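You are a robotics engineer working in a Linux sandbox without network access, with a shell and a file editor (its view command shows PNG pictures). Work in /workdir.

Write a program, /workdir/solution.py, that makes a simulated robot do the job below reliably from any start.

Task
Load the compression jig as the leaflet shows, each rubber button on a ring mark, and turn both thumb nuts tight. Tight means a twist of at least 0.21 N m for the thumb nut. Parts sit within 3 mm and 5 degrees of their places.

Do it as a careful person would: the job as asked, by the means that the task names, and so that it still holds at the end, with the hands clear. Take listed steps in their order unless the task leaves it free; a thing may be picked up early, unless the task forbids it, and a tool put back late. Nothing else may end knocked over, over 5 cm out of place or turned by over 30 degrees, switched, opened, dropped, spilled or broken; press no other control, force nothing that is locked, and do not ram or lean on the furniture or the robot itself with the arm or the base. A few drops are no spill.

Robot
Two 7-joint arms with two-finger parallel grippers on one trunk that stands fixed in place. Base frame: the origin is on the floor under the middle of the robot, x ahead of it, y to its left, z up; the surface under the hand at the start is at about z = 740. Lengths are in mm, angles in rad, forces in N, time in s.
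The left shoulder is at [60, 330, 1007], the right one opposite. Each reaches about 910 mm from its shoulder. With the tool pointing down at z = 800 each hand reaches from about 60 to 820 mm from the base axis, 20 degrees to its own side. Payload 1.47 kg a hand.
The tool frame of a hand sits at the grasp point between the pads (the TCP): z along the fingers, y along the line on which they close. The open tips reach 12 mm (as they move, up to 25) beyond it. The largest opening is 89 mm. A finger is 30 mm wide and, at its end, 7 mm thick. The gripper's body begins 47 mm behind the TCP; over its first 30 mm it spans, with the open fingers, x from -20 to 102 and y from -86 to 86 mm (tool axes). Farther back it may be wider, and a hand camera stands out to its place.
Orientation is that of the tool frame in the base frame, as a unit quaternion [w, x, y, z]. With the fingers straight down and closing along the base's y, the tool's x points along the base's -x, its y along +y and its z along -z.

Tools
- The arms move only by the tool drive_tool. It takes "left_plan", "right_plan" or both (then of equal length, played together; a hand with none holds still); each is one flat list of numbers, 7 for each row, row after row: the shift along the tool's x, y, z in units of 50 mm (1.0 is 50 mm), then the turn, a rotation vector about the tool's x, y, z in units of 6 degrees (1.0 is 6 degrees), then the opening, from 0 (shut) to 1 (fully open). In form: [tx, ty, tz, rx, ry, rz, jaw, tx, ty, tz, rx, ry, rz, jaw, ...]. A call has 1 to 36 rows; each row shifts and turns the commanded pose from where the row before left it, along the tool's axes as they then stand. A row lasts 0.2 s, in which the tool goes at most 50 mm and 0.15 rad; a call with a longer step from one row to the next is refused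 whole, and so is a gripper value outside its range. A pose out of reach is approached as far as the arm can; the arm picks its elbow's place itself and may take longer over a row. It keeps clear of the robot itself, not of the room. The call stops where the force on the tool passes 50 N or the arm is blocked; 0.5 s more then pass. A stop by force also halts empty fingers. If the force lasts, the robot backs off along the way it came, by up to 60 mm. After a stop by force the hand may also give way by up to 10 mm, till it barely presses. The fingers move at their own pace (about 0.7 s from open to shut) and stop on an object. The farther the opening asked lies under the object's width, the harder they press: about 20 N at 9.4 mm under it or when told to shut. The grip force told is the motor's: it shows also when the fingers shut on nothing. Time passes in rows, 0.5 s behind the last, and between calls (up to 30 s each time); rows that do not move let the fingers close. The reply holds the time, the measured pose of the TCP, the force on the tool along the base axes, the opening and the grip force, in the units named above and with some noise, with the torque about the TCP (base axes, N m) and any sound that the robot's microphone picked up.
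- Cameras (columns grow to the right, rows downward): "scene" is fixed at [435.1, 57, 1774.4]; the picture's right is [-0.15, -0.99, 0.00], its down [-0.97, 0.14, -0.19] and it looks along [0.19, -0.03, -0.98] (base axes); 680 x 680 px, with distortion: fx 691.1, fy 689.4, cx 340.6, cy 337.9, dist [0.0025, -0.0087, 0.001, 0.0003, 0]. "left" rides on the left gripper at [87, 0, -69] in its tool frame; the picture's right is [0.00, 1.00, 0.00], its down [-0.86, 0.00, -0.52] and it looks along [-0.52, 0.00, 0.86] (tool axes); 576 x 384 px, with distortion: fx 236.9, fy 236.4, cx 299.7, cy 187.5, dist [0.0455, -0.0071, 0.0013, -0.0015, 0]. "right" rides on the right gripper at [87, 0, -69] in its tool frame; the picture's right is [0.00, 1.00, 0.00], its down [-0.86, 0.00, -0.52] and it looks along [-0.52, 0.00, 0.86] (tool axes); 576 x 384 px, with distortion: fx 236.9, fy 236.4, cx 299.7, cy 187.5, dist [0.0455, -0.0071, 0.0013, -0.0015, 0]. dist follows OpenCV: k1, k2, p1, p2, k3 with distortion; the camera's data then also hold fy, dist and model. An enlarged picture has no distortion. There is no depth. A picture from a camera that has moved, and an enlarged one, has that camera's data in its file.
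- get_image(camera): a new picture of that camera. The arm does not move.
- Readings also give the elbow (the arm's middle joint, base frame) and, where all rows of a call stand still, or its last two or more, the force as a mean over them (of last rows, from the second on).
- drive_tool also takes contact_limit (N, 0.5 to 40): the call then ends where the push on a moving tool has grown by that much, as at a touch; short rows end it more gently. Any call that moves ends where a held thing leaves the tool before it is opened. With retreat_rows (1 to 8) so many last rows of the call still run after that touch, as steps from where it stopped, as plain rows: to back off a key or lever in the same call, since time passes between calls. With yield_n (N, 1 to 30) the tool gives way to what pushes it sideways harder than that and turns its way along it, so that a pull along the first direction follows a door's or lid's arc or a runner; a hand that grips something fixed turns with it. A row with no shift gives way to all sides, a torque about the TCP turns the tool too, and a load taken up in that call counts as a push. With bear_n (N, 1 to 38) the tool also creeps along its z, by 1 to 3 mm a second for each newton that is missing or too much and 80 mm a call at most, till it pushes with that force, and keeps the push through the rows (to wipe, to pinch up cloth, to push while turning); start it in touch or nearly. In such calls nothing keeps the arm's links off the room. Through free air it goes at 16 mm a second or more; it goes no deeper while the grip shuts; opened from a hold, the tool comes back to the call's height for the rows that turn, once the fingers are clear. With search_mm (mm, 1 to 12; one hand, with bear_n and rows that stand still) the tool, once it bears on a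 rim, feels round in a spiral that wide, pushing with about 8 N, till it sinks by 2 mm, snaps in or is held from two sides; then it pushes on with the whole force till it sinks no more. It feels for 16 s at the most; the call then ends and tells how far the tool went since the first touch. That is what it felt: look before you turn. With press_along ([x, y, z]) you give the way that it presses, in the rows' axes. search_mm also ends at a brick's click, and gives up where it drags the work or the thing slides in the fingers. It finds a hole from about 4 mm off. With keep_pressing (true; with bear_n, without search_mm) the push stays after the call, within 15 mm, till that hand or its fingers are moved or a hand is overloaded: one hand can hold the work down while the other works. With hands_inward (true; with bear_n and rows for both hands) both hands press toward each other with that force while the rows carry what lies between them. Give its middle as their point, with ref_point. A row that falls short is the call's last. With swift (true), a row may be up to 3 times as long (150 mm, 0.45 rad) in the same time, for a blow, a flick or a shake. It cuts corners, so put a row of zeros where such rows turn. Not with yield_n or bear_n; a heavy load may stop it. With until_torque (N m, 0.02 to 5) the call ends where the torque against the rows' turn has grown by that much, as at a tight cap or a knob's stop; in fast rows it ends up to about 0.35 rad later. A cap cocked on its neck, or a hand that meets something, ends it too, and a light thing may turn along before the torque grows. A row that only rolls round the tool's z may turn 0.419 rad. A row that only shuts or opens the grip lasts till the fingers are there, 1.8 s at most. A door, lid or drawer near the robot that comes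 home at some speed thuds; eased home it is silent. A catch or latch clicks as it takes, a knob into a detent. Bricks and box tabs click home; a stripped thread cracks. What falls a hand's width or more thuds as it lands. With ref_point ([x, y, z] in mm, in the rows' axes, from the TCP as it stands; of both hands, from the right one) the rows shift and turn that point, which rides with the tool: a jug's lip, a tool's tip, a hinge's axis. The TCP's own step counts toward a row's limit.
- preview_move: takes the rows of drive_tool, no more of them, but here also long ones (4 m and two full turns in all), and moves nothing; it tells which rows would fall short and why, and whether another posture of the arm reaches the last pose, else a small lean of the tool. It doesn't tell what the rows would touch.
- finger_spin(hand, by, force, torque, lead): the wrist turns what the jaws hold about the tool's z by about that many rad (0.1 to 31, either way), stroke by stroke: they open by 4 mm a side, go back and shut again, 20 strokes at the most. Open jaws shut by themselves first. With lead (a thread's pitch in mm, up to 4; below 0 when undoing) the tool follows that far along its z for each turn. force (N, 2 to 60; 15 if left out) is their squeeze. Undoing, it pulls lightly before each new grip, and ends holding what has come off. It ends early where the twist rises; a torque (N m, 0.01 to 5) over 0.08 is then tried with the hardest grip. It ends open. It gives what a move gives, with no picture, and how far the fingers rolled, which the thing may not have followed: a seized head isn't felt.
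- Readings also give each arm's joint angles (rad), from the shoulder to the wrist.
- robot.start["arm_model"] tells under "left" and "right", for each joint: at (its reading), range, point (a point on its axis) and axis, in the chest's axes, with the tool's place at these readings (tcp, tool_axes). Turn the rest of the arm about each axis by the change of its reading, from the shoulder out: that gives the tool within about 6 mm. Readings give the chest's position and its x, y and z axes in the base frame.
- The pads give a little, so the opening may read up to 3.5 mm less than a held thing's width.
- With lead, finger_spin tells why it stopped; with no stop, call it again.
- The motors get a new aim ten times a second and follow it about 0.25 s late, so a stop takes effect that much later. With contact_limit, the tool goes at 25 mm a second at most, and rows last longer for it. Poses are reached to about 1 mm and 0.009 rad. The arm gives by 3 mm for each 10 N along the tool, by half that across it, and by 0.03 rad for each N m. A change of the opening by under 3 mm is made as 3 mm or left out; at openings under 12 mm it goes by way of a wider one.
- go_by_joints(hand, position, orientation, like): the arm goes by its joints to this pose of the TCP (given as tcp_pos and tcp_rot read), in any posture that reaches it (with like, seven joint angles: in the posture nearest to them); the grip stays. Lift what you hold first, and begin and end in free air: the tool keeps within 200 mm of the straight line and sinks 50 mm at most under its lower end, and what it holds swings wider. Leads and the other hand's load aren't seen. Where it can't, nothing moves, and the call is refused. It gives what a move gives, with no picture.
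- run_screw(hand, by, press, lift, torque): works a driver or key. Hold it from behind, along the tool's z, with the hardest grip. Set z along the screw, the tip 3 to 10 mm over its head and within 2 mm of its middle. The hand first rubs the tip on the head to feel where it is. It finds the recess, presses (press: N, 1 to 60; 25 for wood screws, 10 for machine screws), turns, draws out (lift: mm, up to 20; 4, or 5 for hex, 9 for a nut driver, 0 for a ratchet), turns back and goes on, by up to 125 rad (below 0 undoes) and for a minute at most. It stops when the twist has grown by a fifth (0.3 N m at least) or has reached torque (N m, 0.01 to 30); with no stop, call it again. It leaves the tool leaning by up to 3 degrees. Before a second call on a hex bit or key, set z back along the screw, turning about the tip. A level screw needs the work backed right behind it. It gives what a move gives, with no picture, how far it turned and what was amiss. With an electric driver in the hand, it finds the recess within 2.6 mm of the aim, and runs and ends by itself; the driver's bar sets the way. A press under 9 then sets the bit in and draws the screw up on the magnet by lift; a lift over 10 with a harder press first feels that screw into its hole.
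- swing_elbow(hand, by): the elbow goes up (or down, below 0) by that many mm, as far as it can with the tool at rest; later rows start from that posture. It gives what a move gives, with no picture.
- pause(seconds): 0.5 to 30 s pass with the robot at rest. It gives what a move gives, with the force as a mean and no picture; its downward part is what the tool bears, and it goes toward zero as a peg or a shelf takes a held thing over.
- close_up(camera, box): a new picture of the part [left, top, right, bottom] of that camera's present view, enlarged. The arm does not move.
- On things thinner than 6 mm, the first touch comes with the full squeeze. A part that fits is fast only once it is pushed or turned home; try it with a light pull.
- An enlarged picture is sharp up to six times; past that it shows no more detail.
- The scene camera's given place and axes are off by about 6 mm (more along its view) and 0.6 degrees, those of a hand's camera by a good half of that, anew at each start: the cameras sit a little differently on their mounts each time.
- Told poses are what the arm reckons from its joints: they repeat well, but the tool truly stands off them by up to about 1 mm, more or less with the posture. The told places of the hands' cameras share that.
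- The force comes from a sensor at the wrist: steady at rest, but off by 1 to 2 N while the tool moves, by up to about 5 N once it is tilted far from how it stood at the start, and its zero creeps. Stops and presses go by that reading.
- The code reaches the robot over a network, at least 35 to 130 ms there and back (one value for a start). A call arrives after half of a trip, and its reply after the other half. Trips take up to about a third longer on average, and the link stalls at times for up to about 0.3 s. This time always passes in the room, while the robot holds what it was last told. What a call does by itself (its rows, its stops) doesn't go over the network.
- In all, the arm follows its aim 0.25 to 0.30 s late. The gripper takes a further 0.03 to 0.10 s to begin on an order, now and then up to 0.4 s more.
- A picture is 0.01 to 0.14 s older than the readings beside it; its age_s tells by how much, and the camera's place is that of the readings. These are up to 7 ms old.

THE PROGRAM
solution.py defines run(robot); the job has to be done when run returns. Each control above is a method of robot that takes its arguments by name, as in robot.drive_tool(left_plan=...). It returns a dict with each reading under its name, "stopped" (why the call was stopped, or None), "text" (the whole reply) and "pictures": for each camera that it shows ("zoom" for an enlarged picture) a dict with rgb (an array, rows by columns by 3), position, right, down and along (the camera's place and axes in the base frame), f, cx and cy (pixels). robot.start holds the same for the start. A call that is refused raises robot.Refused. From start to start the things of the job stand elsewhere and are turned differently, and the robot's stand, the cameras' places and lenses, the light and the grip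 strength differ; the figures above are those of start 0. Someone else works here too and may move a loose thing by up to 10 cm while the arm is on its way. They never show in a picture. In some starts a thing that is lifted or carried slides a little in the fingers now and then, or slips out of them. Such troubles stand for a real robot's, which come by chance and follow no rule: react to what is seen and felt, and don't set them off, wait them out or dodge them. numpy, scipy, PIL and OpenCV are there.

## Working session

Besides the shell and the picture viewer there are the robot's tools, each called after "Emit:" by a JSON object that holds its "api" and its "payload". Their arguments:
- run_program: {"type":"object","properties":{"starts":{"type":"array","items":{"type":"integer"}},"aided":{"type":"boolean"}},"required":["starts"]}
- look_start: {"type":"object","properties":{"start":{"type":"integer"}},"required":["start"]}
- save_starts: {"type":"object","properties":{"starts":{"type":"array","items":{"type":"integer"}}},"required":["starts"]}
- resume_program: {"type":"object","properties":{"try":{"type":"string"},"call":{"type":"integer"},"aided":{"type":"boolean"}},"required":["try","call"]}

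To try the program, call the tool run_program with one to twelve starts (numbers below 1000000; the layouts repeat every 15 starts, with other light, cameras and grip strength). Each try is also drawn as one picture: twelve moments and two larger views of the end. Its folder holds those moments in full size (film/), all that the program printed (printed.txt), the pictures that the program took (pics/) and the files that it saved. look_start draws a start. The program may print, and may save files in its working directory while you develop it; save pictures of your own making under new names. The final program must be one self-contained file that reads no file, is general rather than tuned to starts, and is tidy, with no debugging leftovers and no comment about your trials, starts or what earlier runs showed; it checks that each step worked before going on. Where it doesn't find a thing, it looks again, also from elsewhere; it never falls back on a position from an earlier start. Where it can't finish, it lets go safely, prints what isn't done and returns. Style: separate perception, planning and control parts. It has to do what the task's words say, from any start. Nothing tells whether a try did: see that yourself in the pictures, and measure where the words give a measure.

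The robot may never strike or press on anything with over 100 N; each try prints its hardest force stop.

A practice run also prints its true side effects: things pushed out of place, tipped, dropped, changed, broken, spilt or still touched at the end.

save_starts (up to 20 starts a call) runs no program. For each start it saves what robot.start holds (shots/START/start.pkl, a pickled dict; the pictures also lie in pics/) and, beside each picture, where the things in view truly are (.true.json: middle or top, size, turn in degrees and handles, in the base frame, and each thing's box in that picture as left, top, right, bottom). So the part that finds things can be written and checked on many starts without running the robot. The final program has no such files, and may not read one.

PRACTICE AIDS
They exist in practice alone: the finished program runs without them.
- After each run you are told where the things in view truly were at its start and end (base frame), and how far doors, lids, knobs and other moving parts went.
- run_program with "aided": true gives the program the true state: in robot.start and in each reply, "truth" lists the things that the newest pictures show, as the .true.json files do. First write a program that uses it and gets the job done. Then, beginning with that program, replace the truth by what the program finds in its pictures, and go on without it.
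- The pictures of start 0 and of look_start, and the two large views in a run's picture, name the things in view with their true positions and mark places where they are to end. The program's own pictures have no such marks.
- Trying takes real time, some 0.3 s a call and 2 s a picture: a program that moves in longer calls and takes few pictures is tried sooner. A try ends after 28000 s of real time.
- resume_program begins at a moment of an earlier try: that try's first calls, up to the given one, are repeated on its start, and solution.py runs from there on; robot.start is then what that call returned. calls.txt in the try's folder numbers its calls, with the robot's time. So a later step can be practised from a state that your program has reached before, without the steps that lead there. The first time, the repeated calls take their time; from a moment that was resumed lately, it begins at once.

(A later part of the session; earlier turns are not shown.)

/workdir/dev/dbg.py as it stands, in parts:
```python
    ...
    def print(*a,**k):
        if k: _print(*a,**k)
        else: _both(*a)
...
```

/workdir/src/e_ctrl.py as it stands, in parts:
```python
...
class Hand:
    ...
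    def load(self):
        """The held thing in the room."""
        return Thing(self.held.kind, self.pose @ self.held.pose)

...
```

```bash
cd /workdir; sed -n 420,640p src/d_plan.py
```

```text
        return lambda side, lean, draw=0.0: best_grip(side, lean, draw, target, around, rise, bench.mishaps)

    taker, putters = gripper_of(thing), [gripper_of(goal) for goal in goals]
    moves = []
    for side in sides:
        for lean in leans:
            takes = (taker(side, lean, draw) for draw in (PLATE_DRAWS if thing.kind == "plate" else (0.0,)))
            take = next(filter(None, takes), None)
            puts = [putter(side, lean) for putter in putters] if take else []
            moves += [Move(side, lean, thing, goal, take, put) for goal, put in zip(goals, puts) if put]
    return max(moves, key=lambda move: move.merit, default=None)


def plan_filling(bench, slot):
    """A move that brings a part straight to a slot, or None."""
    seat = bench.seat(slot)
    parts = bench.lying(slot.kind)
    if slot.kind in LAYERS:             # the slots that are hardest to reach come first, so they get the choice
        parts.sort(key=lambda thing: (thing.floor < TABLE + 5, -apart(thing.p, SHOULDERS["right"])))
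    else:
        parts.sort(key=lambda thing: apart(thing.p, seat.p))
    moves = []
    for thing in parts:
        if slot.kind == "nut":
            move = plan_move(bench, thing, [seat], [slot.side], [0.0])
        else:
            move = plan_move(bench, thing, [seat])
        if move and move.room > FAIR_ROOM:
            return move
        moves += [move] if move and move.room > LEAST_ROOM else []
    return max(moves, key=lambda move: move.room, default=None)


def free_spots(bench, thing, side, lane=(), count=2):
    """Open places near a thing where it can stand, out of the jig's lane and in a hand's upright reach."""
    survey = bench.survey
    ground = survey.grid.points(TABLE)
    bare = survey.bare | bench.beside([other for other in bench.loose + [thing] if other.kind in SHAPES], 10.0)
    open_ground = ndimage.distance_transform_edt(np.pad(bare, 1))[1:-1, 1:-1] * survey.grid.step
    spots, room = ground[::8, ::8].reshape(-1, 3), open_ground[::8, ::8].ravel() - 4
    for other in bench.loose:
        room = np.minimum(room, outside_thing(other, spots)) if other is not thing else room
    for pose in (bench.jig, *lane):
        room = np.minimum(room, outside_slab(pose, BASE_SIZE, spots) - 8)
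    span = np.linalg.norm((spots - SHOULDERS[side])[:, :2], axis=1)
    way = np.linalg.norm((spots - thing.p)[:, :2], axis=1)
    fit = (room > 26) & (span < 690) & (span > 430) & (way > 25)
    chosen = []
    for spot in spots[fit][np.argsort(0.06 * way[fit] - np.minimum(room[fit], 44))]:
        if len(chosen) < count and all(apart(spot, other.p) > 50 for other in chosen):
            chosen.append(Thing(thing.kind, Pose(spot + UP * height_of(thing.kind))))
    return chosen


def plan_aside(bench, things, lane=(), side=None):
    """A move that sets one of the things down on open ground, or None."""
    moves = []
    for thing in things:
        user = side or ("left" if thing.kind == "nut" or thing.p[1] > 0 else "right")
        move = plan_move(bench, thing, free_spots(bench, thing, user, lane))
        if move and move.room > FAIR_ROOM:
            return move
        moves += [move] if move and move.room > LEAST_ROOM else []
    return max(moves, key=lambda move: move.room, default=None)


def plan_easing(bench, slot):
    """A move that sets a part for the slot in a handier place, or else takes its neighbour away; or None."""
    parts = bench.lying(slot.kind)
    others = [thing for thing in bench.loose if thing.kind not in (slot.kind, "plate")]

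    def distance(thing):
        return min(outside_thing(part, thing.p) for part in parts)

    neighbours = sorted((thing for thing in others if distance(thing) < 45), key=distance)
    side = "right" if slot.kind in LAYERS else slot.side
    return slot.kind != "plate" and plan_aside(bench, parts, side=side) or plan_aside(bench, neighbours)


def pad_stance(point, heading, lean, across, back):
    """The stance that has a point on the pads, so far toward the camera's side and so far back from their tips."""
    axes = Stance(point, heading, lean).pose.R
    return Stance(point - axes @ [across, 0.0, tip_length(width_of("nut")) - back], heading, lean)


def top_of(part):
    """The height of the highest point of a round part, however it lies, or of a plate on its edge."""
    if part.kind == "plate":
        return TABLE + PLATE_SIZE[1]
    return part.pose.to_world(np.concatenate(rims_of(part.kind)))[:, 2].max()


def plan_topple(bench, thing, part):
    """A hand and its stroke, with shut jaws, to tip a part from its edge onto open ground; a nut toward its collar."""
    middle, survey = at_height(part.middle, top_of(part) - 7), bench.survey
    points, boxes = near(bench.points(without=thing), middle, 220), hand_boxes(0.0)
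    strokes = []
    for about in (0, 180):
        way = bearing(-part.pose.R[:, 2]) + about
        ground = survey.grid.read(survey.bare, middle + np.arange(35.0, 60.0)[:, None] * unit(way))
        if ground.mean() < 0.6 or len(near(points, middle + 20 * unit(way), 19)):
            continue
        for side, aside, lean in product(SHOULDERS, (-90, 90), (0.0, 8.0, 16.0, 24.0)):
            swing = wrap(way + aside - outward(side, middle))
            start, end = (pad_stance(middle + distance * unit(way), outward(side, middle) + swing, lean, -0.4 * lean, 0)
                          for distance in (-25.0, 8.0))
            stroke = [start.shifted(UP * 30), start, start.toward(end, 0.5), end, end.shifted(UP * 30)]
            if can_reach(side, stroke) and min(clearance(stance, boxes, points) for stance in stroke) > LEAST_ROOM:
                strokes.append((100 * (part.kind == "nut" and not about) - 5 * lean - 0.5 * abs(swing), side, stroke))
    return max(strokes, key=lambda entry: entry[0], default=(None,) * 3)[1:]


def plan_pluck(bench, thing, part):
    """A hand, its stance to take a part however it lies (if need be off its middle), and one to put it in the open."""
    points, boxes = bench.points(without=thing), hand_boxes(PLUCK_OPENING)

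    def stances(side, place, floor, lean, across, height):
        around = near(points[points[:, 2] > floor + 1], place, 170)
        point = at_height(place, floor + height + (FINGER_WIDTH / 2 + across) * np.sin(np.radians(lean)))
        for swing in range(-110, 111, 10):
            stance = pad_stance(point, outward(side, place) + swing, lean, across, 0)
            sweep = [stance.shifted(UP * z) for z in (0, 30, 60)]
            if can_reach(side, sweep):
                yield min(clearance(stance, boxes, around) for stance in sweep) - 0.004 * abs(swing), stance

    takes, top, axis = [], top_of(part), part.pose.R[:, 2]
    for side, lean, across, height in product(SHOULDERS, (0, 12, 24), (-10, -5, 0, 5, 10), (1.6, 10, 18)):
        hold = top - thing.floor - height - (FINGER_WIDTH / 2 + across) * np.sin(np.radians(lean))
        for room, stance in stances(side, part.middle, thing.floor, lean, across, height) if hold > 3 else ():
            askew = abs(axis @ stance.pose.R[:, 1])
            merit = min(room, 4) + 0.3 * min(hold, 14) - 0.12 * abs(across) - 0.03 * lean - askew * (9 - 8 * askew)
            takes += [(merit, side, stance, across)] * (room > 0.5)
    for _, side, take, across in sorted(takes, key=lambda entry: -entry[0])[:3]:
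        puts = [entry for spot in free_spots(bench, thing, side)
                for entry in stances(side, spot.p, TABLE, take.lean, across, 1.6) if entry[0] > LEAST_ROOM]
        if puts:
            return side, take, max(puts, key=lambda entry: entry[0])[1]
    return None, None, None


def quarter_turns(nut, heading):
    """Two sweeps, each from a grip to a release, that together turn over a nut that lies collar up."""
    first, last = FLIP_LEANS
    heights = (KNURL / 2, SHAPES["nut"].radius, height_of("nut") - KNURL / 2)   # of the knurl's middle
    sweeps = []
    for start, end in zip(heights, heights[1:]):
        across = (start - 1.5 - 4.4 * np.cos(np.radians(first))) / np.sin(np.radians(first)) - FINGER_WIDTH / 2
        steps = [(start, first)] + [(27.0, lean) for lean in np.linspace(first, last, 8)] + [(end, last)]
        sweeps.append([pad_stance(at_height(nut.p, nut.floor + z), heading, lean, across, 4.4) for z, lean in steps])
    return sweeps


def plan_flip(bench, nut, side):
    """An open place where a hand has the room to turn over a nut, and the heading for it."""
    boxes, points, flips = hand_boxes(open_for("nut")), bench.points(), []
    for rank, spot in enumerate(free_spots(bench, nut, side, count=8)):
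        for aside in range(-60, 61, 20):
            sweep = quarter_turns(spot, outward(side, spot.p) + aside)[0]
            if can_reach(side, sweep, 20.0):
                room = min(clearance(stance, boxes, points) for stance in sweep)
                flips += [(min(room, 15) - 0.5 * rank - 0.02 * abs(aside), spot, sweep[0].heading)] * (room > 3)
    return max(flips, key=lambda entry: entry[0], default=(None,) * 3)[1:]


def plan_handover(side, held, lean):
    """Where a hand offers a blank plate on end, where the other takes it by the marked side, and how it then holds it.

    The plate will be level again once the taker is back at this lean.
    """
    level = carrying(held, MEETING, -90.0 if side == "left" else 90.0)
    offer = replace(level, lean=90 + (level.lean + lean) / 2)
    plate = Thing("plate", Pose.level(MEETING))
    taken = gripped(plate, grasp_stance(plate, 0.0, lean).shifted(OFF_CENTRE * unit(0)))
    marked = offer.pose @ held.pose @ Pose(-UP * PLATE_SIZE[2], np.diag([1.0, -1.0, -1.0]))
    return offer, Stance((marked @ taken.pose.inverse()).p, -offer.heading, offer.lean), taken


def drawn_back(stance):
    """The way out of a handover: straight back, then farther away and upright."""
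    back = stance.shifted(-50 * stance.pose.R[:, 2])
    away = -unit(stance.heading)
    return [back, back.shifted(60 * away), replace(back, lean=0.0).shifted(150 * away)]


def nut_margin(jig):
    """How well each hand reaches upright over its stud with a nut."""
    rise = STUD_LENGTH + height_of("nut") + 16
    return min(reach_margin(side, Stance(jig.along(slot.along, rise), 0.0, 0.0)) for side, slot in NUT_SLOTS.items())


def plan_drag(bench):
    """The shortest shift of the jig that brings both studs into upright reach."""
    plates = np.concatenate([thing_points(plate) for plate in bench.lying("plate")] + [bench.foreign])
    for distance in np.arange(0.0, 200.0):
        shifts = [distance * unit(way) for way in range(150, 211, 3)]
        shifts = [shift for shift in shifts if nut_margin(bench.jig.shifted(shift)) >= NUT_MARGIN]
        if shifts:
            return max(shifts, key=lambda shift: nut_margin(bench.jig.shifted(shift))
                       + min(outside_slab(bench.jig.shifted(shift), BASE_SIZE, plates).min(initial=12), 12))
    return np.zeros(3)


def lane_of(jig, shift):
    return [jig.shifted(share * shift) for share in np.linspace(0, 1, 5)]


def in_lane(bench, lane):
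    return [thing for thing in bench.loose if thing.kind != "plate"
            and min(outside_slab(pose, BASE_SIZE, thing.p) for pose in lane[1:]) < SHAPES[thing.kind].radius + 9]


def stud_stance(bench, side):
    """Where a hand holds its stud, low down, to draw the jig along."""
    heading = outward(side, bench.jig.p) + (-10.0 if side == "left" else 10.0)
    axes = Stance(np.zeros(3), heading, 22.0).pose.R
    tip = bench.jig.along(NUT_SLOTS[side].along, max(38.0, bench.level * LAYER_HEIGHT + 17)) + 4 * axes[:, 0]
    return Stance(tip - tip_length(2 * STUD_RADIUS) * axes[:, 2], heading, 22.0)
```

Emit:
{"api": "save_starts", "payload": {"starts": [912345,803461,754007,665118,571249,482330,393476,204592,115708,999999]}}

```text
shots/912345: start.pkl, pics/000_scene.true.json, pics/000_right.true.json, pics/000_left.true.json
shots/803461: start.pkl, pics/000_scene.true.json, pics/000_right.true.json, pics/000_left.true.json
shots/754007: start.pkl, pics/000_scene.true.json, pics/000_right.true.json, pics/000_left.true.json
shots/665118: start.pkl, pics/000_scene.true.json, pics/000_right.true.json, pics/000_left.true.json
shots/571249: start.pkl, pics/000_scene.true.json, pics/000_right.true.json, pics/000_left.true.json
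shots/482330: start.pkl, pics/000_scene.true.json, pics/000_right.true.json, pics/000_left.true.json
shots/393476: start.pkl, pics/000_scene.true.json, pics/000_right.true.json, pics/000_left.true.json
shots/204592: start.pkl, pics/000_scene.true.json, pics/000_right.true.json, pics/000_left.true.json
shots/115708: start.pkl, pics/000_scene.true.json, pics/000_right.true.json, pics/000_left.true.json
shots/999999: start.pkl, pics/000_scene.true.json, pics/000_right.true.json, pics/000_left.true.json
```

```bash
cd /workdir; ls shots | tr '\n' ' '; ls shots/999999 shots/999999/pics; python -c "
import json
t=json.load(open('/workdir/shots/999999/pics/000_scene.true.json'))
t=t if isinstance(t,list) else t.get('things',t)
print(sorted({x['name'] for x in t}))
print([x for x in t if 'leaf' in x['name']])"
```

```text
0 1 10 1000 1001 1002 1003 1004 1005 1006 1007 1008 1009 1010 1011 1012 1013 1014 11 115708 12 13 14 2 2015 2016 2017 2018 2019 204592 3 393476 4 482330 5 571249 6 665118 7 754007 8 803461 9 912345 999999 shots/999999:
pics
start.pkl

shots/999999/pics:
000_left.json
000_left.png
000_left.true.json
000_right.json
000_right.png
000_right.true.json
000_scene.json
000_scene.png
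000_scene.true.json
['jig base', 'rubber button', 'spacer ring', 'steel plate']
[]
```

```bash
cd /workdir; python - <<'E'
import pickle,numpy as np,cv2
S=[912345, 803461, 754007, 665118, 571249, 482330, 393476, 204592, 115708, 999999]
T=[]
for s in S:
    im=pickle.load(open(f'shots/{s}/start.pkl','rb'))['pictures']['scene']['rgb']
    T.append(cv2.resize(np.ascontiguousarray(im[40:420,60:640]),(406,266),interpolation=cv2.INTER_AREA))
M=np.vstack([np.hstack(T[i:i+3]) if i<9 else np.hstack([T[9],T[9]*0,T[9]*0]) for i in (0,3,6)])
cv2.imwrite('pics/a.png',M[...,::-1])
E
```

```text
(no output)
```

View /workdir/pics/a.png

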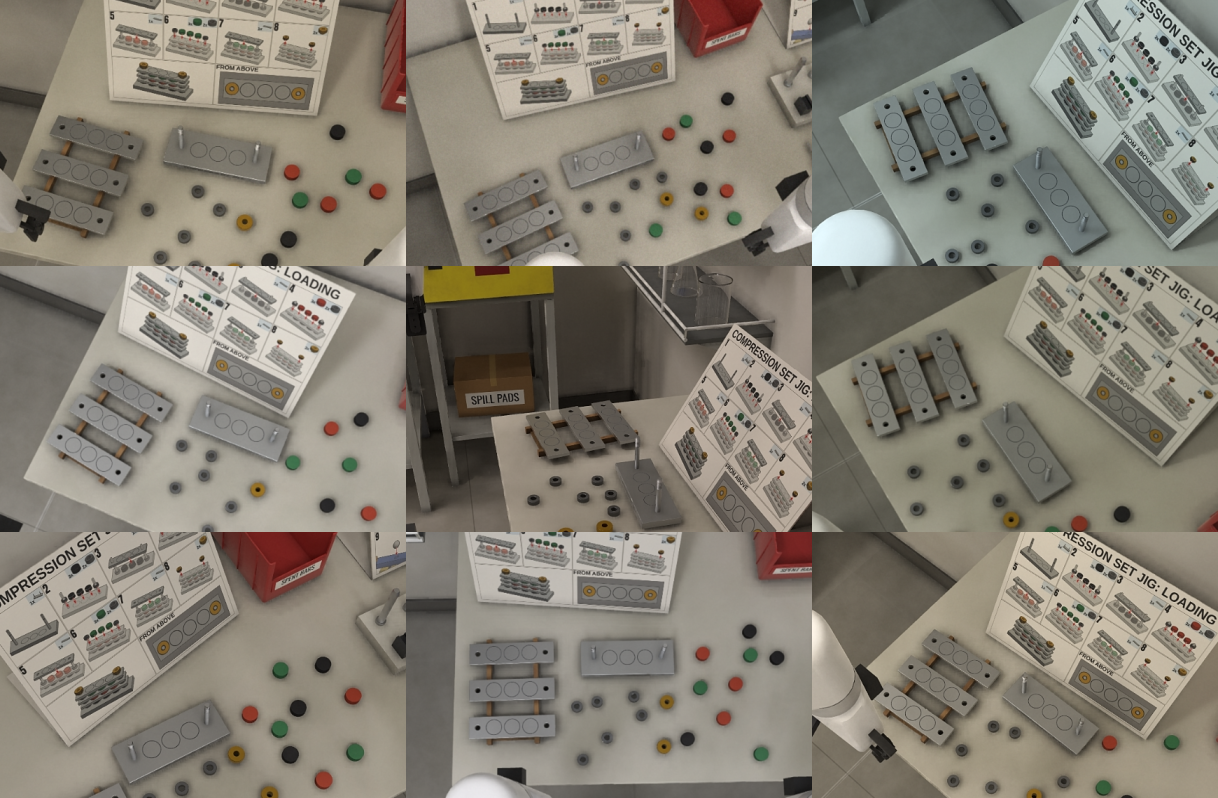

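```bash
cd /workdir; cat src/*.py > solution.py; python -m py_compile solution.py && cp solution.py dev/final_v2.txt; wc -l solution.py; grep -n "open(\|pickle\|truth\|print(" solution.py; md5sum solution.py
```

```text
2426 solution.py
2407:                print("Setback:", setback)
2420:        print("Not done: the nuts are not tight; parts not in the jig:", ", ".join(missing) or "none")
295ecb74223cb390b6dcbe24f7ae9b02  solution.py
```

Emit:
{"api": "run_program", "payload": {"starts": [8013,8014,8015,8016,8017,8018,8019,8020,8021,8022,8023,8024]}}

```text
start 8013: the program ran to its end; ended at 1573 s after 703 calls; force stops 0; side effects: none; picture: runs/053_start8013/film.png
truly, at the start (base frame, mm): jig base middle [758.0, -15.0, 785.0], turned -90.0 degrees; rubber button middle [534.0, -107.0, 746.0], turned -76.0 degrees; rubber button middle [675.0, -242.0, 746.0], turned -65.0 degrees; rubber button middle [878.0, -248.0, 746.0], turned -86.0 degrees; spacer ring middle [678.0, 82.0, 745.0], turned -101.0 degrees; spacer ring middle [681.0, 16.0, 745.0], turned -86.0 degrees; steel plate middle [583.0, 249.0, 758.0], turned -99.0 degrees; rubber button middle [543.0, -233.0, 746.0], turned -92.0 degrees; rubber button middle [692.0, -326.0, 746.0], turned -88.0 degrees; rubber button middle [834.0, -196.0, 746.0], turned -76.0 degrees; spacer ring middle [589.0, 59.0, 745.0], turned -113.0 degrees; spacer ring middle [636.0, 14.0, 745.0], turned -112.0 degrees; steel plate middle [662.0, 237.0, 758.0], turned -99.0 degrees; rubber button middle [624.0, -340.0, 746.0], turned -110.0 degrees; rubber button middle [732.0, -146.0, 746.0], turned -94.0 degrees; rubber button middle [774.0, -257.0, 746.0], turned -95.0 degrees
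truly, at the end (base frame, mm): jig base middle [721.0, -1.0, 785.0], turned -90.0 degrees; steel plate middle [720.0, -2.0, 812.0], turned -90.0 degrees; steel plate middle [720.0, -1.0, 792.0], turned 90.0 degrees; steel plate middle [720.0, -2.0, 772.0], turned 90.0 degrees; thumb nut middle [720.0, -73.0, 825.0], turned -130.0 degrees; thumb nut middle [721.0, 71.0, 825.0], turned -135.0 degrees; locking pin middle [600.0, -460.0, 748.0], turned -90.0 degrees; locking pin middle [600.0, -515.0, 748.0], turned -90.0 degrees; support anvil middle [713.0, -478.0, 771.0], turned -90.0 degrees; loading beam middle [588.0, -720.0, 755.0], turned -90.0 degrees; plate rest middle [661.0, 237.0, 747.0], turned -99.0 degrees
Setback: the spacer part has left the left hand
Setback: the black part has left the right hand
Setback: the spacer part has left the right hand
Setback: the spacer part lay awkwardly and has been moved
Setback: the spacer part lay awkwardly and has been moved
Setback: the jaws did not close on the green part
Setback: the green part has left the right hand

start 8014: the program ran to its end; ended at 1333 s after 572 calls; force stops 0; side effects: none; picture: runs/053_start8014/film.png
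truly, at the start (base frame, mm): jig base middle [758.0, -15.0, 785.0], turned -90.0 degrees; rubber button middle [592.0, -194.0, 746.0], turned -93.0 degrees; rubber button middle [666.0, -241.0, 746.0], turned -90.0 degrees; rubber button middle [794.0, -346.0, 746.0], turned -121.0 degrees; spacer ring middle [674.0, 47.0, 745.0], turned -84.0 degrees; spacer ring middle [592.0, 64.0, 745.0], turned -87.0 degrees; steel plate middle [600.0, 223.0, 758.0], turned -82.0 degrees; rubber button middle [641.0, -188.0, 746.0], turned -103.0 degrees; rubber button middle [563.0, -269.0, 746.0], turned -125.0 degrees; rubber button middle [769.0, -184.0, 746.0], turned -80.0 degrees; spacer ring middle [540.0, 13.0, 745.0], turned -80.0 degrees; spacer ring middle [635.0, -1.0, 745.0], turned -87.0 degrees; steel plate middle [679.0, 234.0, 758.0], turned -82.0 degrees; rubber button middle [717.0, -367.0, 746.0], turned -109.0 degrees; rubber button middle [700.0, -170.0, 746.0], turned -97.0 degrees; rubber button middle [769.0, -256.0, 746.0], turned -108.0 degrees
truly, at the end (base frame, mm): jig base middle [719.0, -1.0, 785.0], turned -90.0 degrees; steel plate middle [720.0, 0.0, 812.0], turned -90.0 degrees; spacer ring middle [720.0, -73.0, 781.0], turned -97.0 degrees; steel plate middle [719.0, -1.0, 772.0], turned -90.0 degrees; spacer ring middle [720.0, -72.0, 801.0], turned -95.0 degrees; steel plate middle [719.0, -1.0, 792.0], turned -90.0 degrees; thumb nut middle [719.0, 71.0, 825.0], turned -34.0 degrees; thumb nut middle [719.0, -73.0, 825.0], turned -125.0 degrees; locking pin middle [600.0, -460.0, 748.0], turned -90.0 degrees; locking pin middle [600.0, -515.0, 748.0], turned -90.0 degrees; support anvil middle [713.0, -478.0, 771.0], turned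 -90.0 degrees; loading beam middle [588.0, -720.0, 755.0], turned -90.0 degrees; plate rest middle [679.0, 234.0, 747.0], turned -82.0 degrees

start 8015: the program ran to its end; ended at 1322 s after 565 calls; force stops 0; side effects: none; picture: runs/053_start8015/film.png
truly, at the start (base frame, mm): jig base middle [758.0, -15.0, 785.0], turned -90.0 degrees; rubber button middle [613.0, -183.0, 746.0], turned -61.0 degrees; rubber button middle [711.0, -255.0, 746.0], turned -86.0 degrees; rubber button middle [838.0, -216.0, 746.0], turned -99.0 degrees; spacer ring middle [524.0, -1.0, 745.0], turned -96.0 degrees; spacer ring middle [669.0, 70.0, 745.0], turned -83.0 degrees; steel plate middle [571.0, 245.0, 758.0], turned -101.0 degrees; rubber button middle [531.0, -206.0, 746.0], turned -100.0 degrees; rubber button middle [730.0, -318.0, 746.0], turned -102.0 degrees; rubber button middle [761.0, -189.0, 746.0], turned -78.0 degrees; spacer ring middle [674.0, 5.0, 745.0], turned -94.0 degrees; spacer ring middle [614.0, 3.0, 745.0], turned -79.0 degrees; steel plate middle [650.0, 230.0, 758.0], turned -101.0 degrees; rubber button middle [611.0, -332.0, 746.0], turned -54.0 degrees; rubber button middle [708.0, -178.0, 746.0], turned -82.0 degrees; rubber button middle [795.0, -273.0, 746.0], turned -120.0 degrees
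truly, at the end (base frame, mm): jig base middle [720.0, -1.0, 785.0], turned -90.0 degrees; steel plate middle [721.0, -1.0, 812.0], turned 90.0 degrees; steel plate middle [721.0, -1.0, 792.0], turned -90.0 degrees; steel plate middle [721.0, 0.0, 772.0], turned 91.0 degrees; thumb nut middle [720.0, 71.0, 825.0], turned -45.0 degrees; thumb nut middle [721.0, -73.0, 825.0], turned -144.0 degrees; locking pin middle [600.0, -460.0, 748.0], turned -90.0 degrees; locking pin middle [600.0, -515.0, 748.0], turned -90.0 degrees; support anvil middle [713.0, -478.0, 771.0], turned -90.0 degrees; plate rest middle [650.0, 230.0, 747.0], turned -101.0 degrees; loading beam middle [588.0, -720.0, 755.0], turned -90.0 degrees; support anvil middle [713.0, -542.0, 771.0], turned -90.0 degrees

start 8016: the program ran to its end; ended at 1326 s after 572 calls; force stops 0; side effects: none; picture: runs/053_start8016/film.png
truly, at the start (base frame, mm): jig base middle [758.0, -15.0, 785.0], turned -90.0 degrees; rubber button middle [606.0, -164.0, 746.0], turned -103.0 degrees; rubber button middle [553.0, -204.0, 746.0], turned -90.0 degrees; rubber button middle [816.0, -202.0, 746.0], turned -91.0 degrees; spacer ring middle [553.0, 113.0, 745.0], turned -65.0 degrees; spacer ring middle [674.0, -6.0, 745.0], turned -97.0 degrees; steel plate middle [623.0, 236.0, 758.0], turned -97.0 degrees; rubber button middle [639.0, -223.0, 746.0], turned -85.0 degrees; rubber button middle [703.0, -242.0, 746.0], turned -89.0 degrees; rubber button middle [756.0, -190.0, 746.0], turned -92.0 degrees; spacer ring middle [631.0, 66.0, 745.0], turned -106.0 degrees; spacer ring middle [692.0, 89.0, 745.0], turned -92.0 degrees; steel plate middle [702.0, 226.0, 758.0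], turned -97.0 degrees; rubber button middle [690.0, -342.0, 746.0], turned -90.0 degrees; rubber button middle [691.0, -159.0, 746.0], turned -91.0 degrees; rubber button middle [769.0, -268.0, 746.0], turned -98.0 degrees
truly, at the end (base frame, mm): jig base middle [720.0, 0.0, 785.0], turned -90.0 degrees; steel plate middle [719.0, -1.0, 812.0], turned -90.0 degrees; steel plate middle [720.0, -1.0, 772.0], turned -90.0 degrees; steel plate middle [720.0, 0.0, 792.0], turned -89.0 degrees; thumb nut middle [720.0, -72.0, 825.0], turned -136.0 degrees; thumb nut middle [719.0, 72.0, 825.0], turned -44.0 degrees; locking pin middle [600.0, -460.0, 748.0], turned -90.0 degrees; locking pin middle [600.0, -515.0, 748.0], turned -90.0 degrees; support anvil middle [713.0, -478.0, 771.0], turned -90.0 degrees; loading beam middle [588.0, -720.0, 755.0], turned -90.0 degrees; support anvil middle [713.0, -542.0, 771.0], turned -90.0 degrees

start 8017: the program ran to its end; ended at 1262 s after 554 calls; force stops 0; side effects: none; picture: runs/053_start8017/film.png
truly, at the start (base frame, mm): jig base middle [758.0, -15.0, 785.0], turned -90.0 degrees; rubber button middle [579.0, -139.0, 746.0], turned -91.0 degrees; rubber button middle [815.0, -284.0, 746.0], turned -100.0 degrees; rubber button middle [754.0, -340.0, 746.0], turned -73.0 degrees; spacer ring middle [539.0, 83.0, 745.0], turned -53.0 degrees; spacer ring middle [674.0, -28.0, 745.0], turned -101.0 degrees; steel plate middle [610.0, 229.0, 758.0], turned -89.0 degrees; rubber button middle [623.0, -217.0, 746.0], turned -69.0 degrees; rubber button middle [697.0, -247.0, 746.0], turned -117.0 degrees; rubber button middle [766.0, -179.0, 746.0], turned -93.0 degrees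; spacer ring middle [585.0, 31.0, 745.0], turned -53.0 degrees; spacer ring middle [664.0, 51.0, 745.0], turned -90.0 degrees; steel plate middle [690.0, 231.0, 758.0], turned -89.0 degrees; rubber button middle [545.0, -292.0, 746.0], turned -64.0 degrees; rubber button middle [690.0, -171.0, 746.0], turned -97.0 degrees; rubber button middle [761.0, -283.0, 746.0], turned -65.0 degrees
truly, at the end (base frame, mm): jig base middle [720.0, -1.0, 785.0], turned -90.0 degrees; steel plate middle [720.0, -1.0, 812.0], turned -90.0 degrees; steel plate middle [721.0, -2.0, 772.0], turned -90.0 degrees; steel plate middle [720.0, 0.0, 792.0], turned -90.0 degrees; thumb nut middle [721.0, 71.0, 824.0], turned -133.0 degrees; thumb nut middle [720.0, -73.0, 825.0], turned -102.0 degrees; locking pin middle [600.0, -460.0, 748.0], turned -90.0 degrees; locking pin middle [600.0, -515.0, 748.0], turned -90.0 degrees; support anvil middle [713.0, -478.0, 771.0], turned -90.0 degrees; loading beam middle [588.0, -720.0, 755.0], turned -90.0 degrees

start 8018: the program ran to its end; ended at 1279 s after 564 calls; force stops 0; side effects: none; picture: runs/053_start8018/film.png
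truly, at the start (base frame, mm): jig base middle [758.0, -15.0, 785.0], turned -90.0 degrees; rubber button middle [575.0, -173.0, 746.0], turned -92.0 degrees; rubber button middle [705.0, -248.0, 746.0], turned -91.0 degrees; rubber button middle [741.0, -340.0, 746.0], turned -63.0 degrees; spacer ring middle [688.0, 24.0, 745.0], turned -97.0 degrees; spacer ring middle [646.0, 73.0, 745.0], turned -85.0 degrees; steel plate middle [623.0, 195.0, 758.0], turned -78.0 degrees; rubber button middle [596.0, -239.0, 746.0], turned -96.0 degrees; rubber button middle [681.0, -300.0, 746.0], turned -108.0 degrees; rubber button middle [738.0, -186.0, 746.0], turned -87.0 degrees; spacer ring middle [540.0, 77.0, 745.0], turned -119.0 degrees; spacer ring middle [593.0, 13.0, 745.0], turned -127.0 degrees; steel plate middle [701.0, 211.0, 758.0], turned -78.0 degrees; rubber button middle [596.0, -314.0, 746.0], turned -92.0 degrees; rubber button middle [805.0, -237.0, 746.0], turned -82.0 degrees; rubber button middle [755.0, -252.0, 746.0], turned -100.0 degrees
truly, at the end (base frame, mm): jig base middle [720.0, -1.0, 785.0], turned -90.0 degrees; steel plate middle [720.0, -1.0, 792.0], turned -90.0 degrees; spacer ring middle [720.0, -73.0, 781.0], turned -137.0 degrees; steel plate middle [720.0, -2.0, 772.0], turned -90.0 degrees; spacer ring middle [719.0, -73.0, 761.0], turned -78.0 degrees; steel plate middle [720.0, -2.0, 812.0], turned -90.0 degrees; thumb nut middle [720.0, -73.0, 825.0], turned -85.0 degrees; thumb nut middle [720.0, 71.0, 825.0], turned 25.0 degrees; locking pin middle [600.0, -460.0, 748.0], turned -90.0 degrees; locking pin middle [600.0, -515.0, 748.0], turned -90.0 degrees; support anvil middle [713.0, -478.0, 771.0], turned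 -90.0 degrees; loading beam middle [588.0, -720.0, 755.0], turned -90.0 degrees
Setback: the spacer part has left the right hand

start 8019: the program ran to its end; ended at 1239 s after 555 calls; force stops 0; side effects: none; picture: runs/053_start8019/film.png
truly, at the start (base frame, mm): jig base middle [758.0, -15.0, 785.0], turned -90.0 degrees; rubber button middle [571.0, -190.0, 746.0], turned -86.0 degrees; rubber button middle [674.0, -238.0, 746.0], turned -97.0 degrees; rubber button middle [782.0, -330.0, 746.0], turned -109.0 degrees; spacer ring middle [680.0, -42.0, 745.0], turned -102.0 degrees; spacer ring middle [678.0, 24.0, 745.0], turned -90.0 degrees; steel plate middle [559.0, 199.0, 758.0], turned -87.0 degrees; rubber button middle [616.0, -254.0, 746.0], turned -97.0 degrees; rubber button middle [682.0, -300.0, 746.0], turned -57.0 degrees; rubber button middle [740.0, -177.0, 746.0], turned -67.0 degrees; spacer ring middle [536.0, 2.0, 745.0], turned -118.0 degrees; spacer ring middle [600.0, 62.0, 745.0], turned -66.0 degrees; steel plate middle [639.0, 204.0, 758.0], turned -87.0 degrees; rubber button middle [699.0, -360.0, 746.0], turned -111.0 degrees; rubber button middle [665.0, -189.0, 746.0], turned -105.0 degrees; rubber button middle [792.0, -178.0, 746.0], turned -107.0 degrees
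truly, at the end (base frame, mm): jig base middle [719.0, -1.0, 785.0], turned -91.0 degrees; steel plate middle [720.0, -2.0, 812.0], turned -91.0 degrees; steel plate middle [720.0, 0.0, 792.0], turned -91.0 degrees; steel plate middle [720.0, -1.0, 772.0], turned -91.0 degrees; thumb nut middle [720.0, 71.0, 825.0], turned -54.0 degrees; thumb nut middle [718.0, -73.0, 825.0], turned -161.0 degrees; locking pin middle [600.0, -460.0, 748.0], turned -90.0 degrees; locking pin middle [600.0, -515.0, 748.0], turned -90.0 degrees; support anvil middle [713.0, -478.0, 771.0], turned -90.0 degrees; plate rest middle [639.0, 204.0, 747.0], turned -87.0 degrees; loading beam middle [588.0, -720.0, 755.0], turned -90.0 degrees; support anvil middle [713.0, -542.0, 771.0], turned -90.0 degrees

start 8020: the program ran to its end; ended at 1288 s after 555 calls; force stops 0; side effects: none; picture: runs/053_start8020/film.png
truly, at the start (base frame, mm): jig base middle [758.0, -15.0, 785.0], turned -90.0 degrees; rubber button middle [548.0, -152.0, 746.0], turned -69.0 degrees; rubber button middle [701.0, -240.0, 746.0], turned -104.0 degrees; rubber button middle [762.0, -312.0, 746.0], turned -124.0 degrees; spacer ring middle [545.0, 67.0, 745.0], turned -97.0 degrees; spacer ring middle [674.0, 11.0, 745.0], turned -91.0 degrees; steel plate middle [603.0, 193.0, 758.0], turned -81.0 degrees; rubber button middle [563.0, -253.0, 746.0], turned -72.0 degrees; rubber button middle [704.0, -319.0, 746.0], turned -60.0 degrees; rubber button middle [815.0, -193.0, 746.0], turned -60.0 degrees; spacer ring middle [591.0, 24.0, 745.0], turned -63.0 degrees; spacer ring middle [651.0, 68.0, 745.0], turned -112.0 degrees; steel plate middle [682.0, 206.0, 758.0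], turned -81.0 degrees; rubber button middle [648.0, -266.0, 746.0], turned -91.0 degrees; rubber button middle [734.0, -160.0, 746.0], turned -103.0 degrees; rubber button middle [824.0, -275.0, 746.0], turned -63.0 degrees
truly, at the end (base frame, mm): jig base middle [718.0, -1.0, 785.0], turned -90.0 degrees; steel plate middle [718.0, -1.0, 812.0], turned -90.0 degrees; steel plate middle [719.0, 0.0, 772.0], turned -90.0 degrees; steel plate middle [718.0, -1.0, 792.0], turned -90.0 degrees; thumb nut middle [718.0, 71.0, 825.0], turned -86.0 degrees; thumb nut middle [719.0, -73.0, 825.0], turned -106.0 degrees; locking pin middle [600.0, -460.0, 748.0], turned -90.0 degrees; locking pin middle [600.0, -515.0, 748.0], turned -90.0 degrees; support anvil middle [713.0, -478.0, 771.0], turned -90.0 degrees; loading beam middle [588.0, -720.0, 755.0], turned -90.0 degrees

start 8021: the program ran to its end; ended at 1423 s after 625 calls; force stops 0; side effects: none; picture: runs/053_start8021/film.png
truly, at the start (base frame, mm): jig base middle [758.0, -15.0, 785.0], turned -90.0 degrees; rubber button middle [636.0, -190.0, 746.0], turned -62.0 degrees; rubber button middle [707.0, -251.0, 746.0], turned -97.0 degrees; rubber button middle [762.0, -340.0, 746.0], turned -66.0 degrees; spacer ring middle [682.0, -53.0, 745.0], turned -86.0 degrees; spacer ring middle [680.0, 67.0, 745.0], turned -111.0 degrees; steel plate middle [545.0, 191.0, 758.0], turned -90.0 degrees; rubber button middle [569.0, -217.0, 746.0], turned -101.0 degrees; rubber button middle [681.0, -353.0, 746.0], turned -111.0 degrees; rubber button middle [738.0, -167.0, 746.0], turned -104.0 degrees; spacer ring middle [552.0, 8.0, 745.0], turned -123.0 degrees;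 spacer ring middle [672.0, 8.0, 745.0], turned -104.0 degrees; steel plate middle [625.0, 191.0, 758.0], turned -90.0 degrees; rubber button middle [586.0, -294.0, 746.0], turned -79.0 degrees; rubber button middle [687.0, -199.0, 746.0], turned -90.0 degrees; rubber button middle [790.0, -263.0, 746.0], turned -86.0 degrees
truly, at the end (base frame, mm): jig base middle [720.0, -1.0, 785.0], turned -90.0 degrees; spacer ring middle [719.0, -73.0, 761.0], turned -95.0 degrees; steel plate middle [721.0, 0.0, 812.0], turned -91.0 degrees; spacer ring middle [720.0, -73.0, 801.0], turned -125.0 degrees; steel plate middle [721.0, -1.0, 792.0], turned -90.0 degrees; spacer ring middle [720.0, -73.0, 781.0], turned -123.0 degrees; steel plate middle [721.0, -2.0, 772.0], turned -90.0 degrees; thumb nut middle [721.0, 71.0, 825.0], turned -119.0 degrees; thumb nut middle [720.0, -73.0, 825.0], turned -155.0 degrees; locking pin middle [600.0, -460.0, 748.0], turned -90.0 degrees; locking pin middle [600.0, -515.0, 748.0], turned -90.0 degrees; support anvil middle [713.0, -478.0, 771.0], turned -90.0 degrees; plate rest middle [625.0, 191.0, 747.0], turned -90.0 degrees; loading beam middle [588.0, -720.0, 755.0], turned -90.0 degrees
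Setback: the jaws did not close on the black part

start 8022: the program ran to its end; ended at 1237 s after 553 calls; force stops 0; side effects: none; picture: runs/053_start8022/film.png
truly, at the start (base frame, mm): jig base middle [758.0, -15.0, 785.0], turned -90.0 degrees; rubber button middle [561.0, -192.0, 746.0], turned -72.0 degrees; rubber button middle [816.0, -226.0, 746.0], turned -61.0 degrees; rubber button middle [628.0, -179.0, 746.0], turned -104.0 degrees; spacer ring middle [520.0, 2.0, 745.0], turned -93.0 degrees; spacer ring middle [601.0, 67.0, 745.0], turned -70.0 degrees; steel plate middle [609.0, 210.0, 758.0], turned -89.0 degrees; rubber button middle [635.0, -230.0, 746.0], turned -73.0 degrees; rubber button middle [718.0, -296.0, 746.0], turned -100.0 degrees; rubber button middle [751.0, -149.0, 746.0], turned -96.0 degrees; spacer ring middle [550.0, 51.0, 745.0], turned -66.0 degrees; spacer ring middle [624.0, 5.0, 745.0], turned -95.0 degrees; steel plate middle [689.0, 211.0, 758.0], turned -89.0 degrees; rubber button middle [604.0, -292.0, 746.0], turned -57.0 degrees; rubber button middle [687.0, -166.0, 746.0], turned -80.0 degrees; rubber button middle [746.0, -227.0, 746.0], turned -115.0 degrees
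truly, at the end (base frame, mm): jig base middle [718.0, 0.0, 785.0], turned -90.0 degrees; steel plate middle [719.0, 0.0, 812.0], turned -90.0 degrees; steel plate middle [719.0, -1.0, 772.0], turned -90.0 degrees; steel plate middle [719.0, -1.0, 792.0], turned -90.0 degrees; thumb nut middle [719.0, 72.0, 825.0], turned -97.0 degrees; thumb nut middle [718.0, -72.0, 825.0], turned -105.0 degrees; locking pin middle [600.0, -460.0, 748.0], turned -90.0 degrees; locking pin middle [600.0, -515.0, 748.0], turned -90.0 degrees; support anvil middle [713.0, -478.0, 771.0], turned -90.0 degrees; loading beam middle [588.0, -720.0, 755.0], turned -90.0 degrees

start 8023: the program ran to its end; ended at 1490 s after 654 calls; force stops 0; side effects: none; picture: runs/053_start8023/film.png
truly, at the start (base frame, mm): jig base middle [758.0, -15.0, 785.0], turned -90.0 degrees; rubber button middle [581.0, -188.0, 746.0], turned -114.0 degrees; rubber button middle [709.0, -251.0, 746.0], turned -79.0 degrees; rubber button middle [763.0, -356.0, 746.0], turned -103.0 degrees; spacer ring middle [518.0, 40.0, 745.0], turned -89.0 degrees; spacer ring middle [578.0, 71.0, 745.0], turned -98.0 degrees; steel plate middle [569.0, 197.0, 758.0], turned -85.0 degrees; rubber button middle [545.0, -242.0, 746.0], turned -64.0 degrees; rubber button middle [693.0, -342.0, 746.0], turned -82.0 degrees; rubber button middle [787.0, -150.0, 746.0], turned -93.0 degrees; spacer ring middle [660.0, 56.0, 745.0], turned -85.0 degrees; spacer ring middle [678.0, 13.0, 745.0], turned -84.0 degrees; steel plate middle [649.0, 204.0, 758.0], turned -85.0 degrees; rubber button middle [542.0, -298.0, 746.0], turned -92.0 degrees; rubber button middle [702.0, -198.0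, 746.0], turned -97.0 degrees; rubber button middle [872.0, -247.0, 746.0], turned -55.0 degrees
truly, at the end (base frame, mm): jig base middle [720.0, -1.0, 785.0], turned -90.0 degrees; steel plate middle [720.0, -1.0, 813.0], turned -90.0 degrees; spacer ring middle [719.0, -73.0, 781.0], turned -65.0 degrees; steel plate middle [719.0, -1.0, 792.0], turned -90.0 degrees; spacer ring middle [719.0, -72.0, 801.0], turned -91.0 degrees; steel plate middle [721.0, -1.0, 772.0], turned -90.0 degrees; thumb nut middle [720.0, -73.0, 825.0], turned -2.0 degrees; thumb nut middle [720.0, 71.0, 825.0], turned 18.0 degrees; locking pin middle [600.0, -460.0, 748.0], turned -90.0 degrees; locking pin middle [600.0, -515.0, 748.0], turned -90.0 degrees; support anvil middle [713.0, -478.0, 771.0], turned -90.0 degrees; loading beam middle [588.0, -720.0, 755.0], turned -90.0 degrees; plate rest middle [649.0, 204.0, 747.0], turned -85.0 degrees

start 8024: the program ran to its end; ended at 1658 s after 681 calls; force stops 0; side effects: none; picture: runs/053_start8024/film.png
truly, at the start (base frame, mm): jig base middle [758.0, -15.0, 785.0], turned -90.0 degrees; rubber button middle [642.0, -178.0, 746.0], turned -104.0 degrees; rubber button middle [698.0, -254.0, 746.0], turned -84.0 degrees; rubber button middle [853.0, -293.0, 746.0], turned -52.0 degrees; spacer ring middle [524.0, 47.0, 745.0], turned -112.0 degrees; spacer ring middle [657.0, 60.0, 745.0], turned -70.0 degrees; steel plate middle [578.0, 202.0, 758.0], turned -84.0 degrees; rubber button middle [572.0, -231.0, 746.0], turned -107.0 degrees; rubber button middle [747.0, -322.0, 746.0], turned -66.0 degrees; rubber button middle [750.0, -154.0, 746.0], turned -100.0 degrees; spacer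 ring middle [611.0, 70.0, 745.0], turned -103.0 degrees; spacer ring middle [687.0, -56.0, 745.0], turned -79.0 degrees; steel plate middle [658.0, 210.0, 758.0], turned -84.0 degrees; rubber button middle [641.0, -344.0, 746.0], turned -60.0 degrees; rubber button middle [694.0, -202.0, 746.0], turned -101.0 degrees; rubber button middle [749.0, -227.0, 746.0], turned -100.0 degrees
truly, at the end (base frame, mm): jig base middle [719.0, 0.0, 785.0], turned -90.0 degrees; steel plate middle [719.0, -1.0, 812.0], turned -90.0 degrees; spacer ring middle [719.0, -72.0, 761.0], turned -70.0 degrees; steel plate middle [720.0, -1.0, 772.0], turned -90.0 degrees; steel plate middle [720.0, -1.0, 792.0], turned -90.0 degrees; thumb nut middle [720.0, 72.0, 825.0], turned -82.0 degrees; thumb nut middle [719.0, -72.0, 825.0], turned 167.0 degrees; locking pin middle [600.0, -460.0, 748.0], turned -90.0 degrees; locking pin middle [600.0, -515.0, 748.0], turned -90.0 degrees; support anvil middle [713.0, -478.0, 771.0], turned -90.0 degrees; loading beam middle [588.0, -720.0, 755.0], turned -90.0 degrees; plate rest middle [658.0, 210.0, 747.0], turned -84.0 degrees
```

View /workdir/runs/053_start8013/film.png

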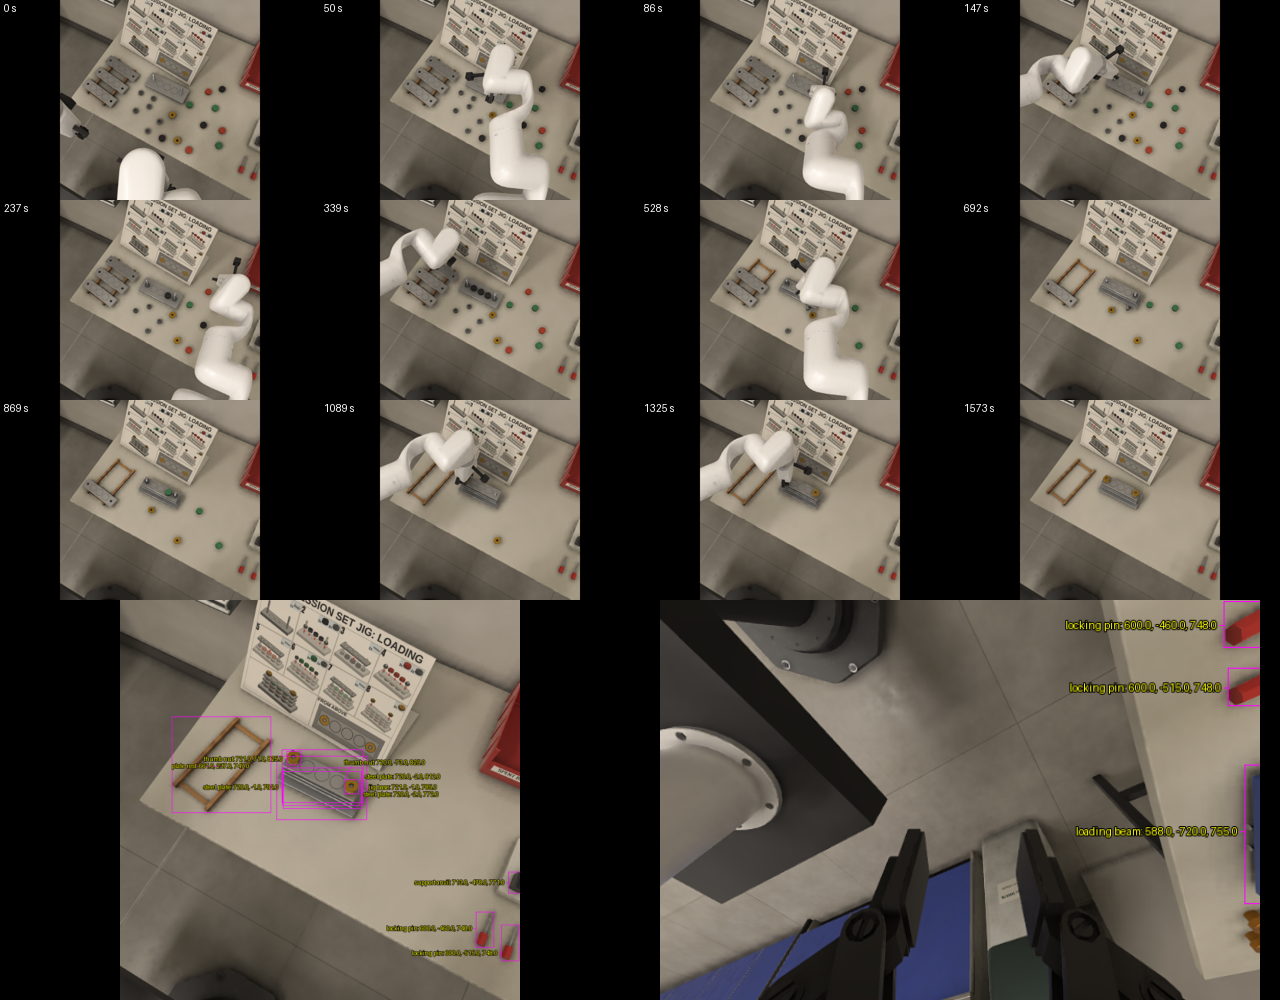

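```bash
cd /workdir; for d in runs/053_*; do echo $d $(tail -1 $d/calls.txt | cut -c1-80); done; tail -22 runs/053_start8014/calls.txt | cut -c1-200; ls dev | tr '\n' ' '; grep -l until_torque dev/*
```

```text
runs/053_start8013 703 1572.8 s drive_tool
runs/053_start8014 572 1333.0 s drive_tool
runs/053_start8015 565 1321.8 s drive_tool
runs/053_start8016 572 1325.8 s drive_tool
runs/053_start8017 554 1261.5 s drive_tool
runs/053_start8018 564 1279.2 s drive_tool
runs/053_start8019 555 1239.3 s drive_tool
runs/053_start8020 555 1288.2 s drive_tool
runs/053_start8021 625 1423.3 s drive_tool
runs/053_start8022 553 1236.7 s drive_tool
runs/053_start8023 654 1490.4 s drive_tool
runs/053_start8024 681 1658.4 s drive_tool
551 1258.3 s pause
552 1258.4 s close_up
553 1260.5 s drive_tool
554 1268.8 s finger_spin
555 1270.3 s drive_tool
556 1276.7 s drive_tool
557 1281.0 s drive_tool
558 1282.2 s swing_elbow
559 1283.3 s pause
560 1283.4 s close_up
561 1285.6 s drive_tool
562 1301.1 s finger_spin
563 1302.6 s drive_tool
564 1306.8 s drive_tool
565 1311.1 s drive_tool
566 1312.1 s swing_elbow
567 1313.2 s pause
568 1313.3 s close_up
569 1315.5 s drive_tool
570 1327.2 s finger_spin
571 1328.7 s drive_tool
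572 1333.0 s drive_tool
dbg.py drops.py e1.py e10.py e11.py e12.py e13.py e14.py e2.py e3.py e4.py e5.py e6.py e7.py e8.py e9.py ed.py endb.py endp.py final_v1.txt final_v2.txt h1.py lg.sh lib.py lint.py m1.py m2.py m3.py m4.py off.py probe.py q1.py q2.py q3.py res.py rest.py rs.py sheet.py show.py side.py slides.py sp.py sv.py t1.py t10.py t11.py t12.py t13.py t14.py t15.py t2.py t20.py t21.py t22.py t23.py t24.py t25.py t26.py t27.py t3.py t4.py t5.py t6.py t7.py t8.py t9.py thr.py tr.py tum.py ver.py ver2.py ver3.py ver4.py ver5.py ver6.py ver7.py vis0.py x1.py x2.py x3.py x4.py x5.py x6.py x7.py x8.py x_state.py dev/x2.py
```

```bash
cd /workdir; cat dev/x2.py | head -40; ls runs/053_start8014/pics | tail -4
```

```text
def _show(r,tag):
    t=r.get('truth') or []
    print(tag,'t%.0f'%r['time'],' '.join('%s%s'%(list(map(int,x['centre'])),int(x['yaw'])) for x in t if 'button' in x['name'] and x['centre'][1]>20),'|',' '.join('%s t%s'%(x['centre'][2],x['tilt']) for x in t if 'steel' in x['name'] or 'nut' in x['name']),r['left_force'],r['left_wrist_torque'],r['left_gripper_width'])
def run(robot):
    _show(robot.start,'start')
    _show(robot.drive_tool(left_plan=[0,0,0,0,0,0,0.]),'shut')
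    for k in range(3):
        _show(robot.pause(seconds=10),'pause')
    _show(robot.drive_tool(left_plan=[0,0,0,0,0,0,0.5]),'open')
    _show(robot.pause(seconds=10),'pause')
    for k in range(2):
        r=robot.finger_spin(hand='left',by=1.0,torque=0.22);_show(r,'spin %s %s'%(r['fingers rolled'],r['stopped']))
    for k in range(2):
        _show(robot.drive_tool(left_plan=[0,0,0,0,0,0,0.]),'shut')
        r=robot.drive_tool(left_plan=[0,0,0,0,0,1,0.]*5,until_torque=0.25);_show(r,'turn %s'%r['stopped'])
        _show(robot.drive_tool(left_plan=[0,0,0,0,0,0,0.5]),'open')
619_zoom.json
619_zoom.png
627_zoom.json
627_zoom.png
```

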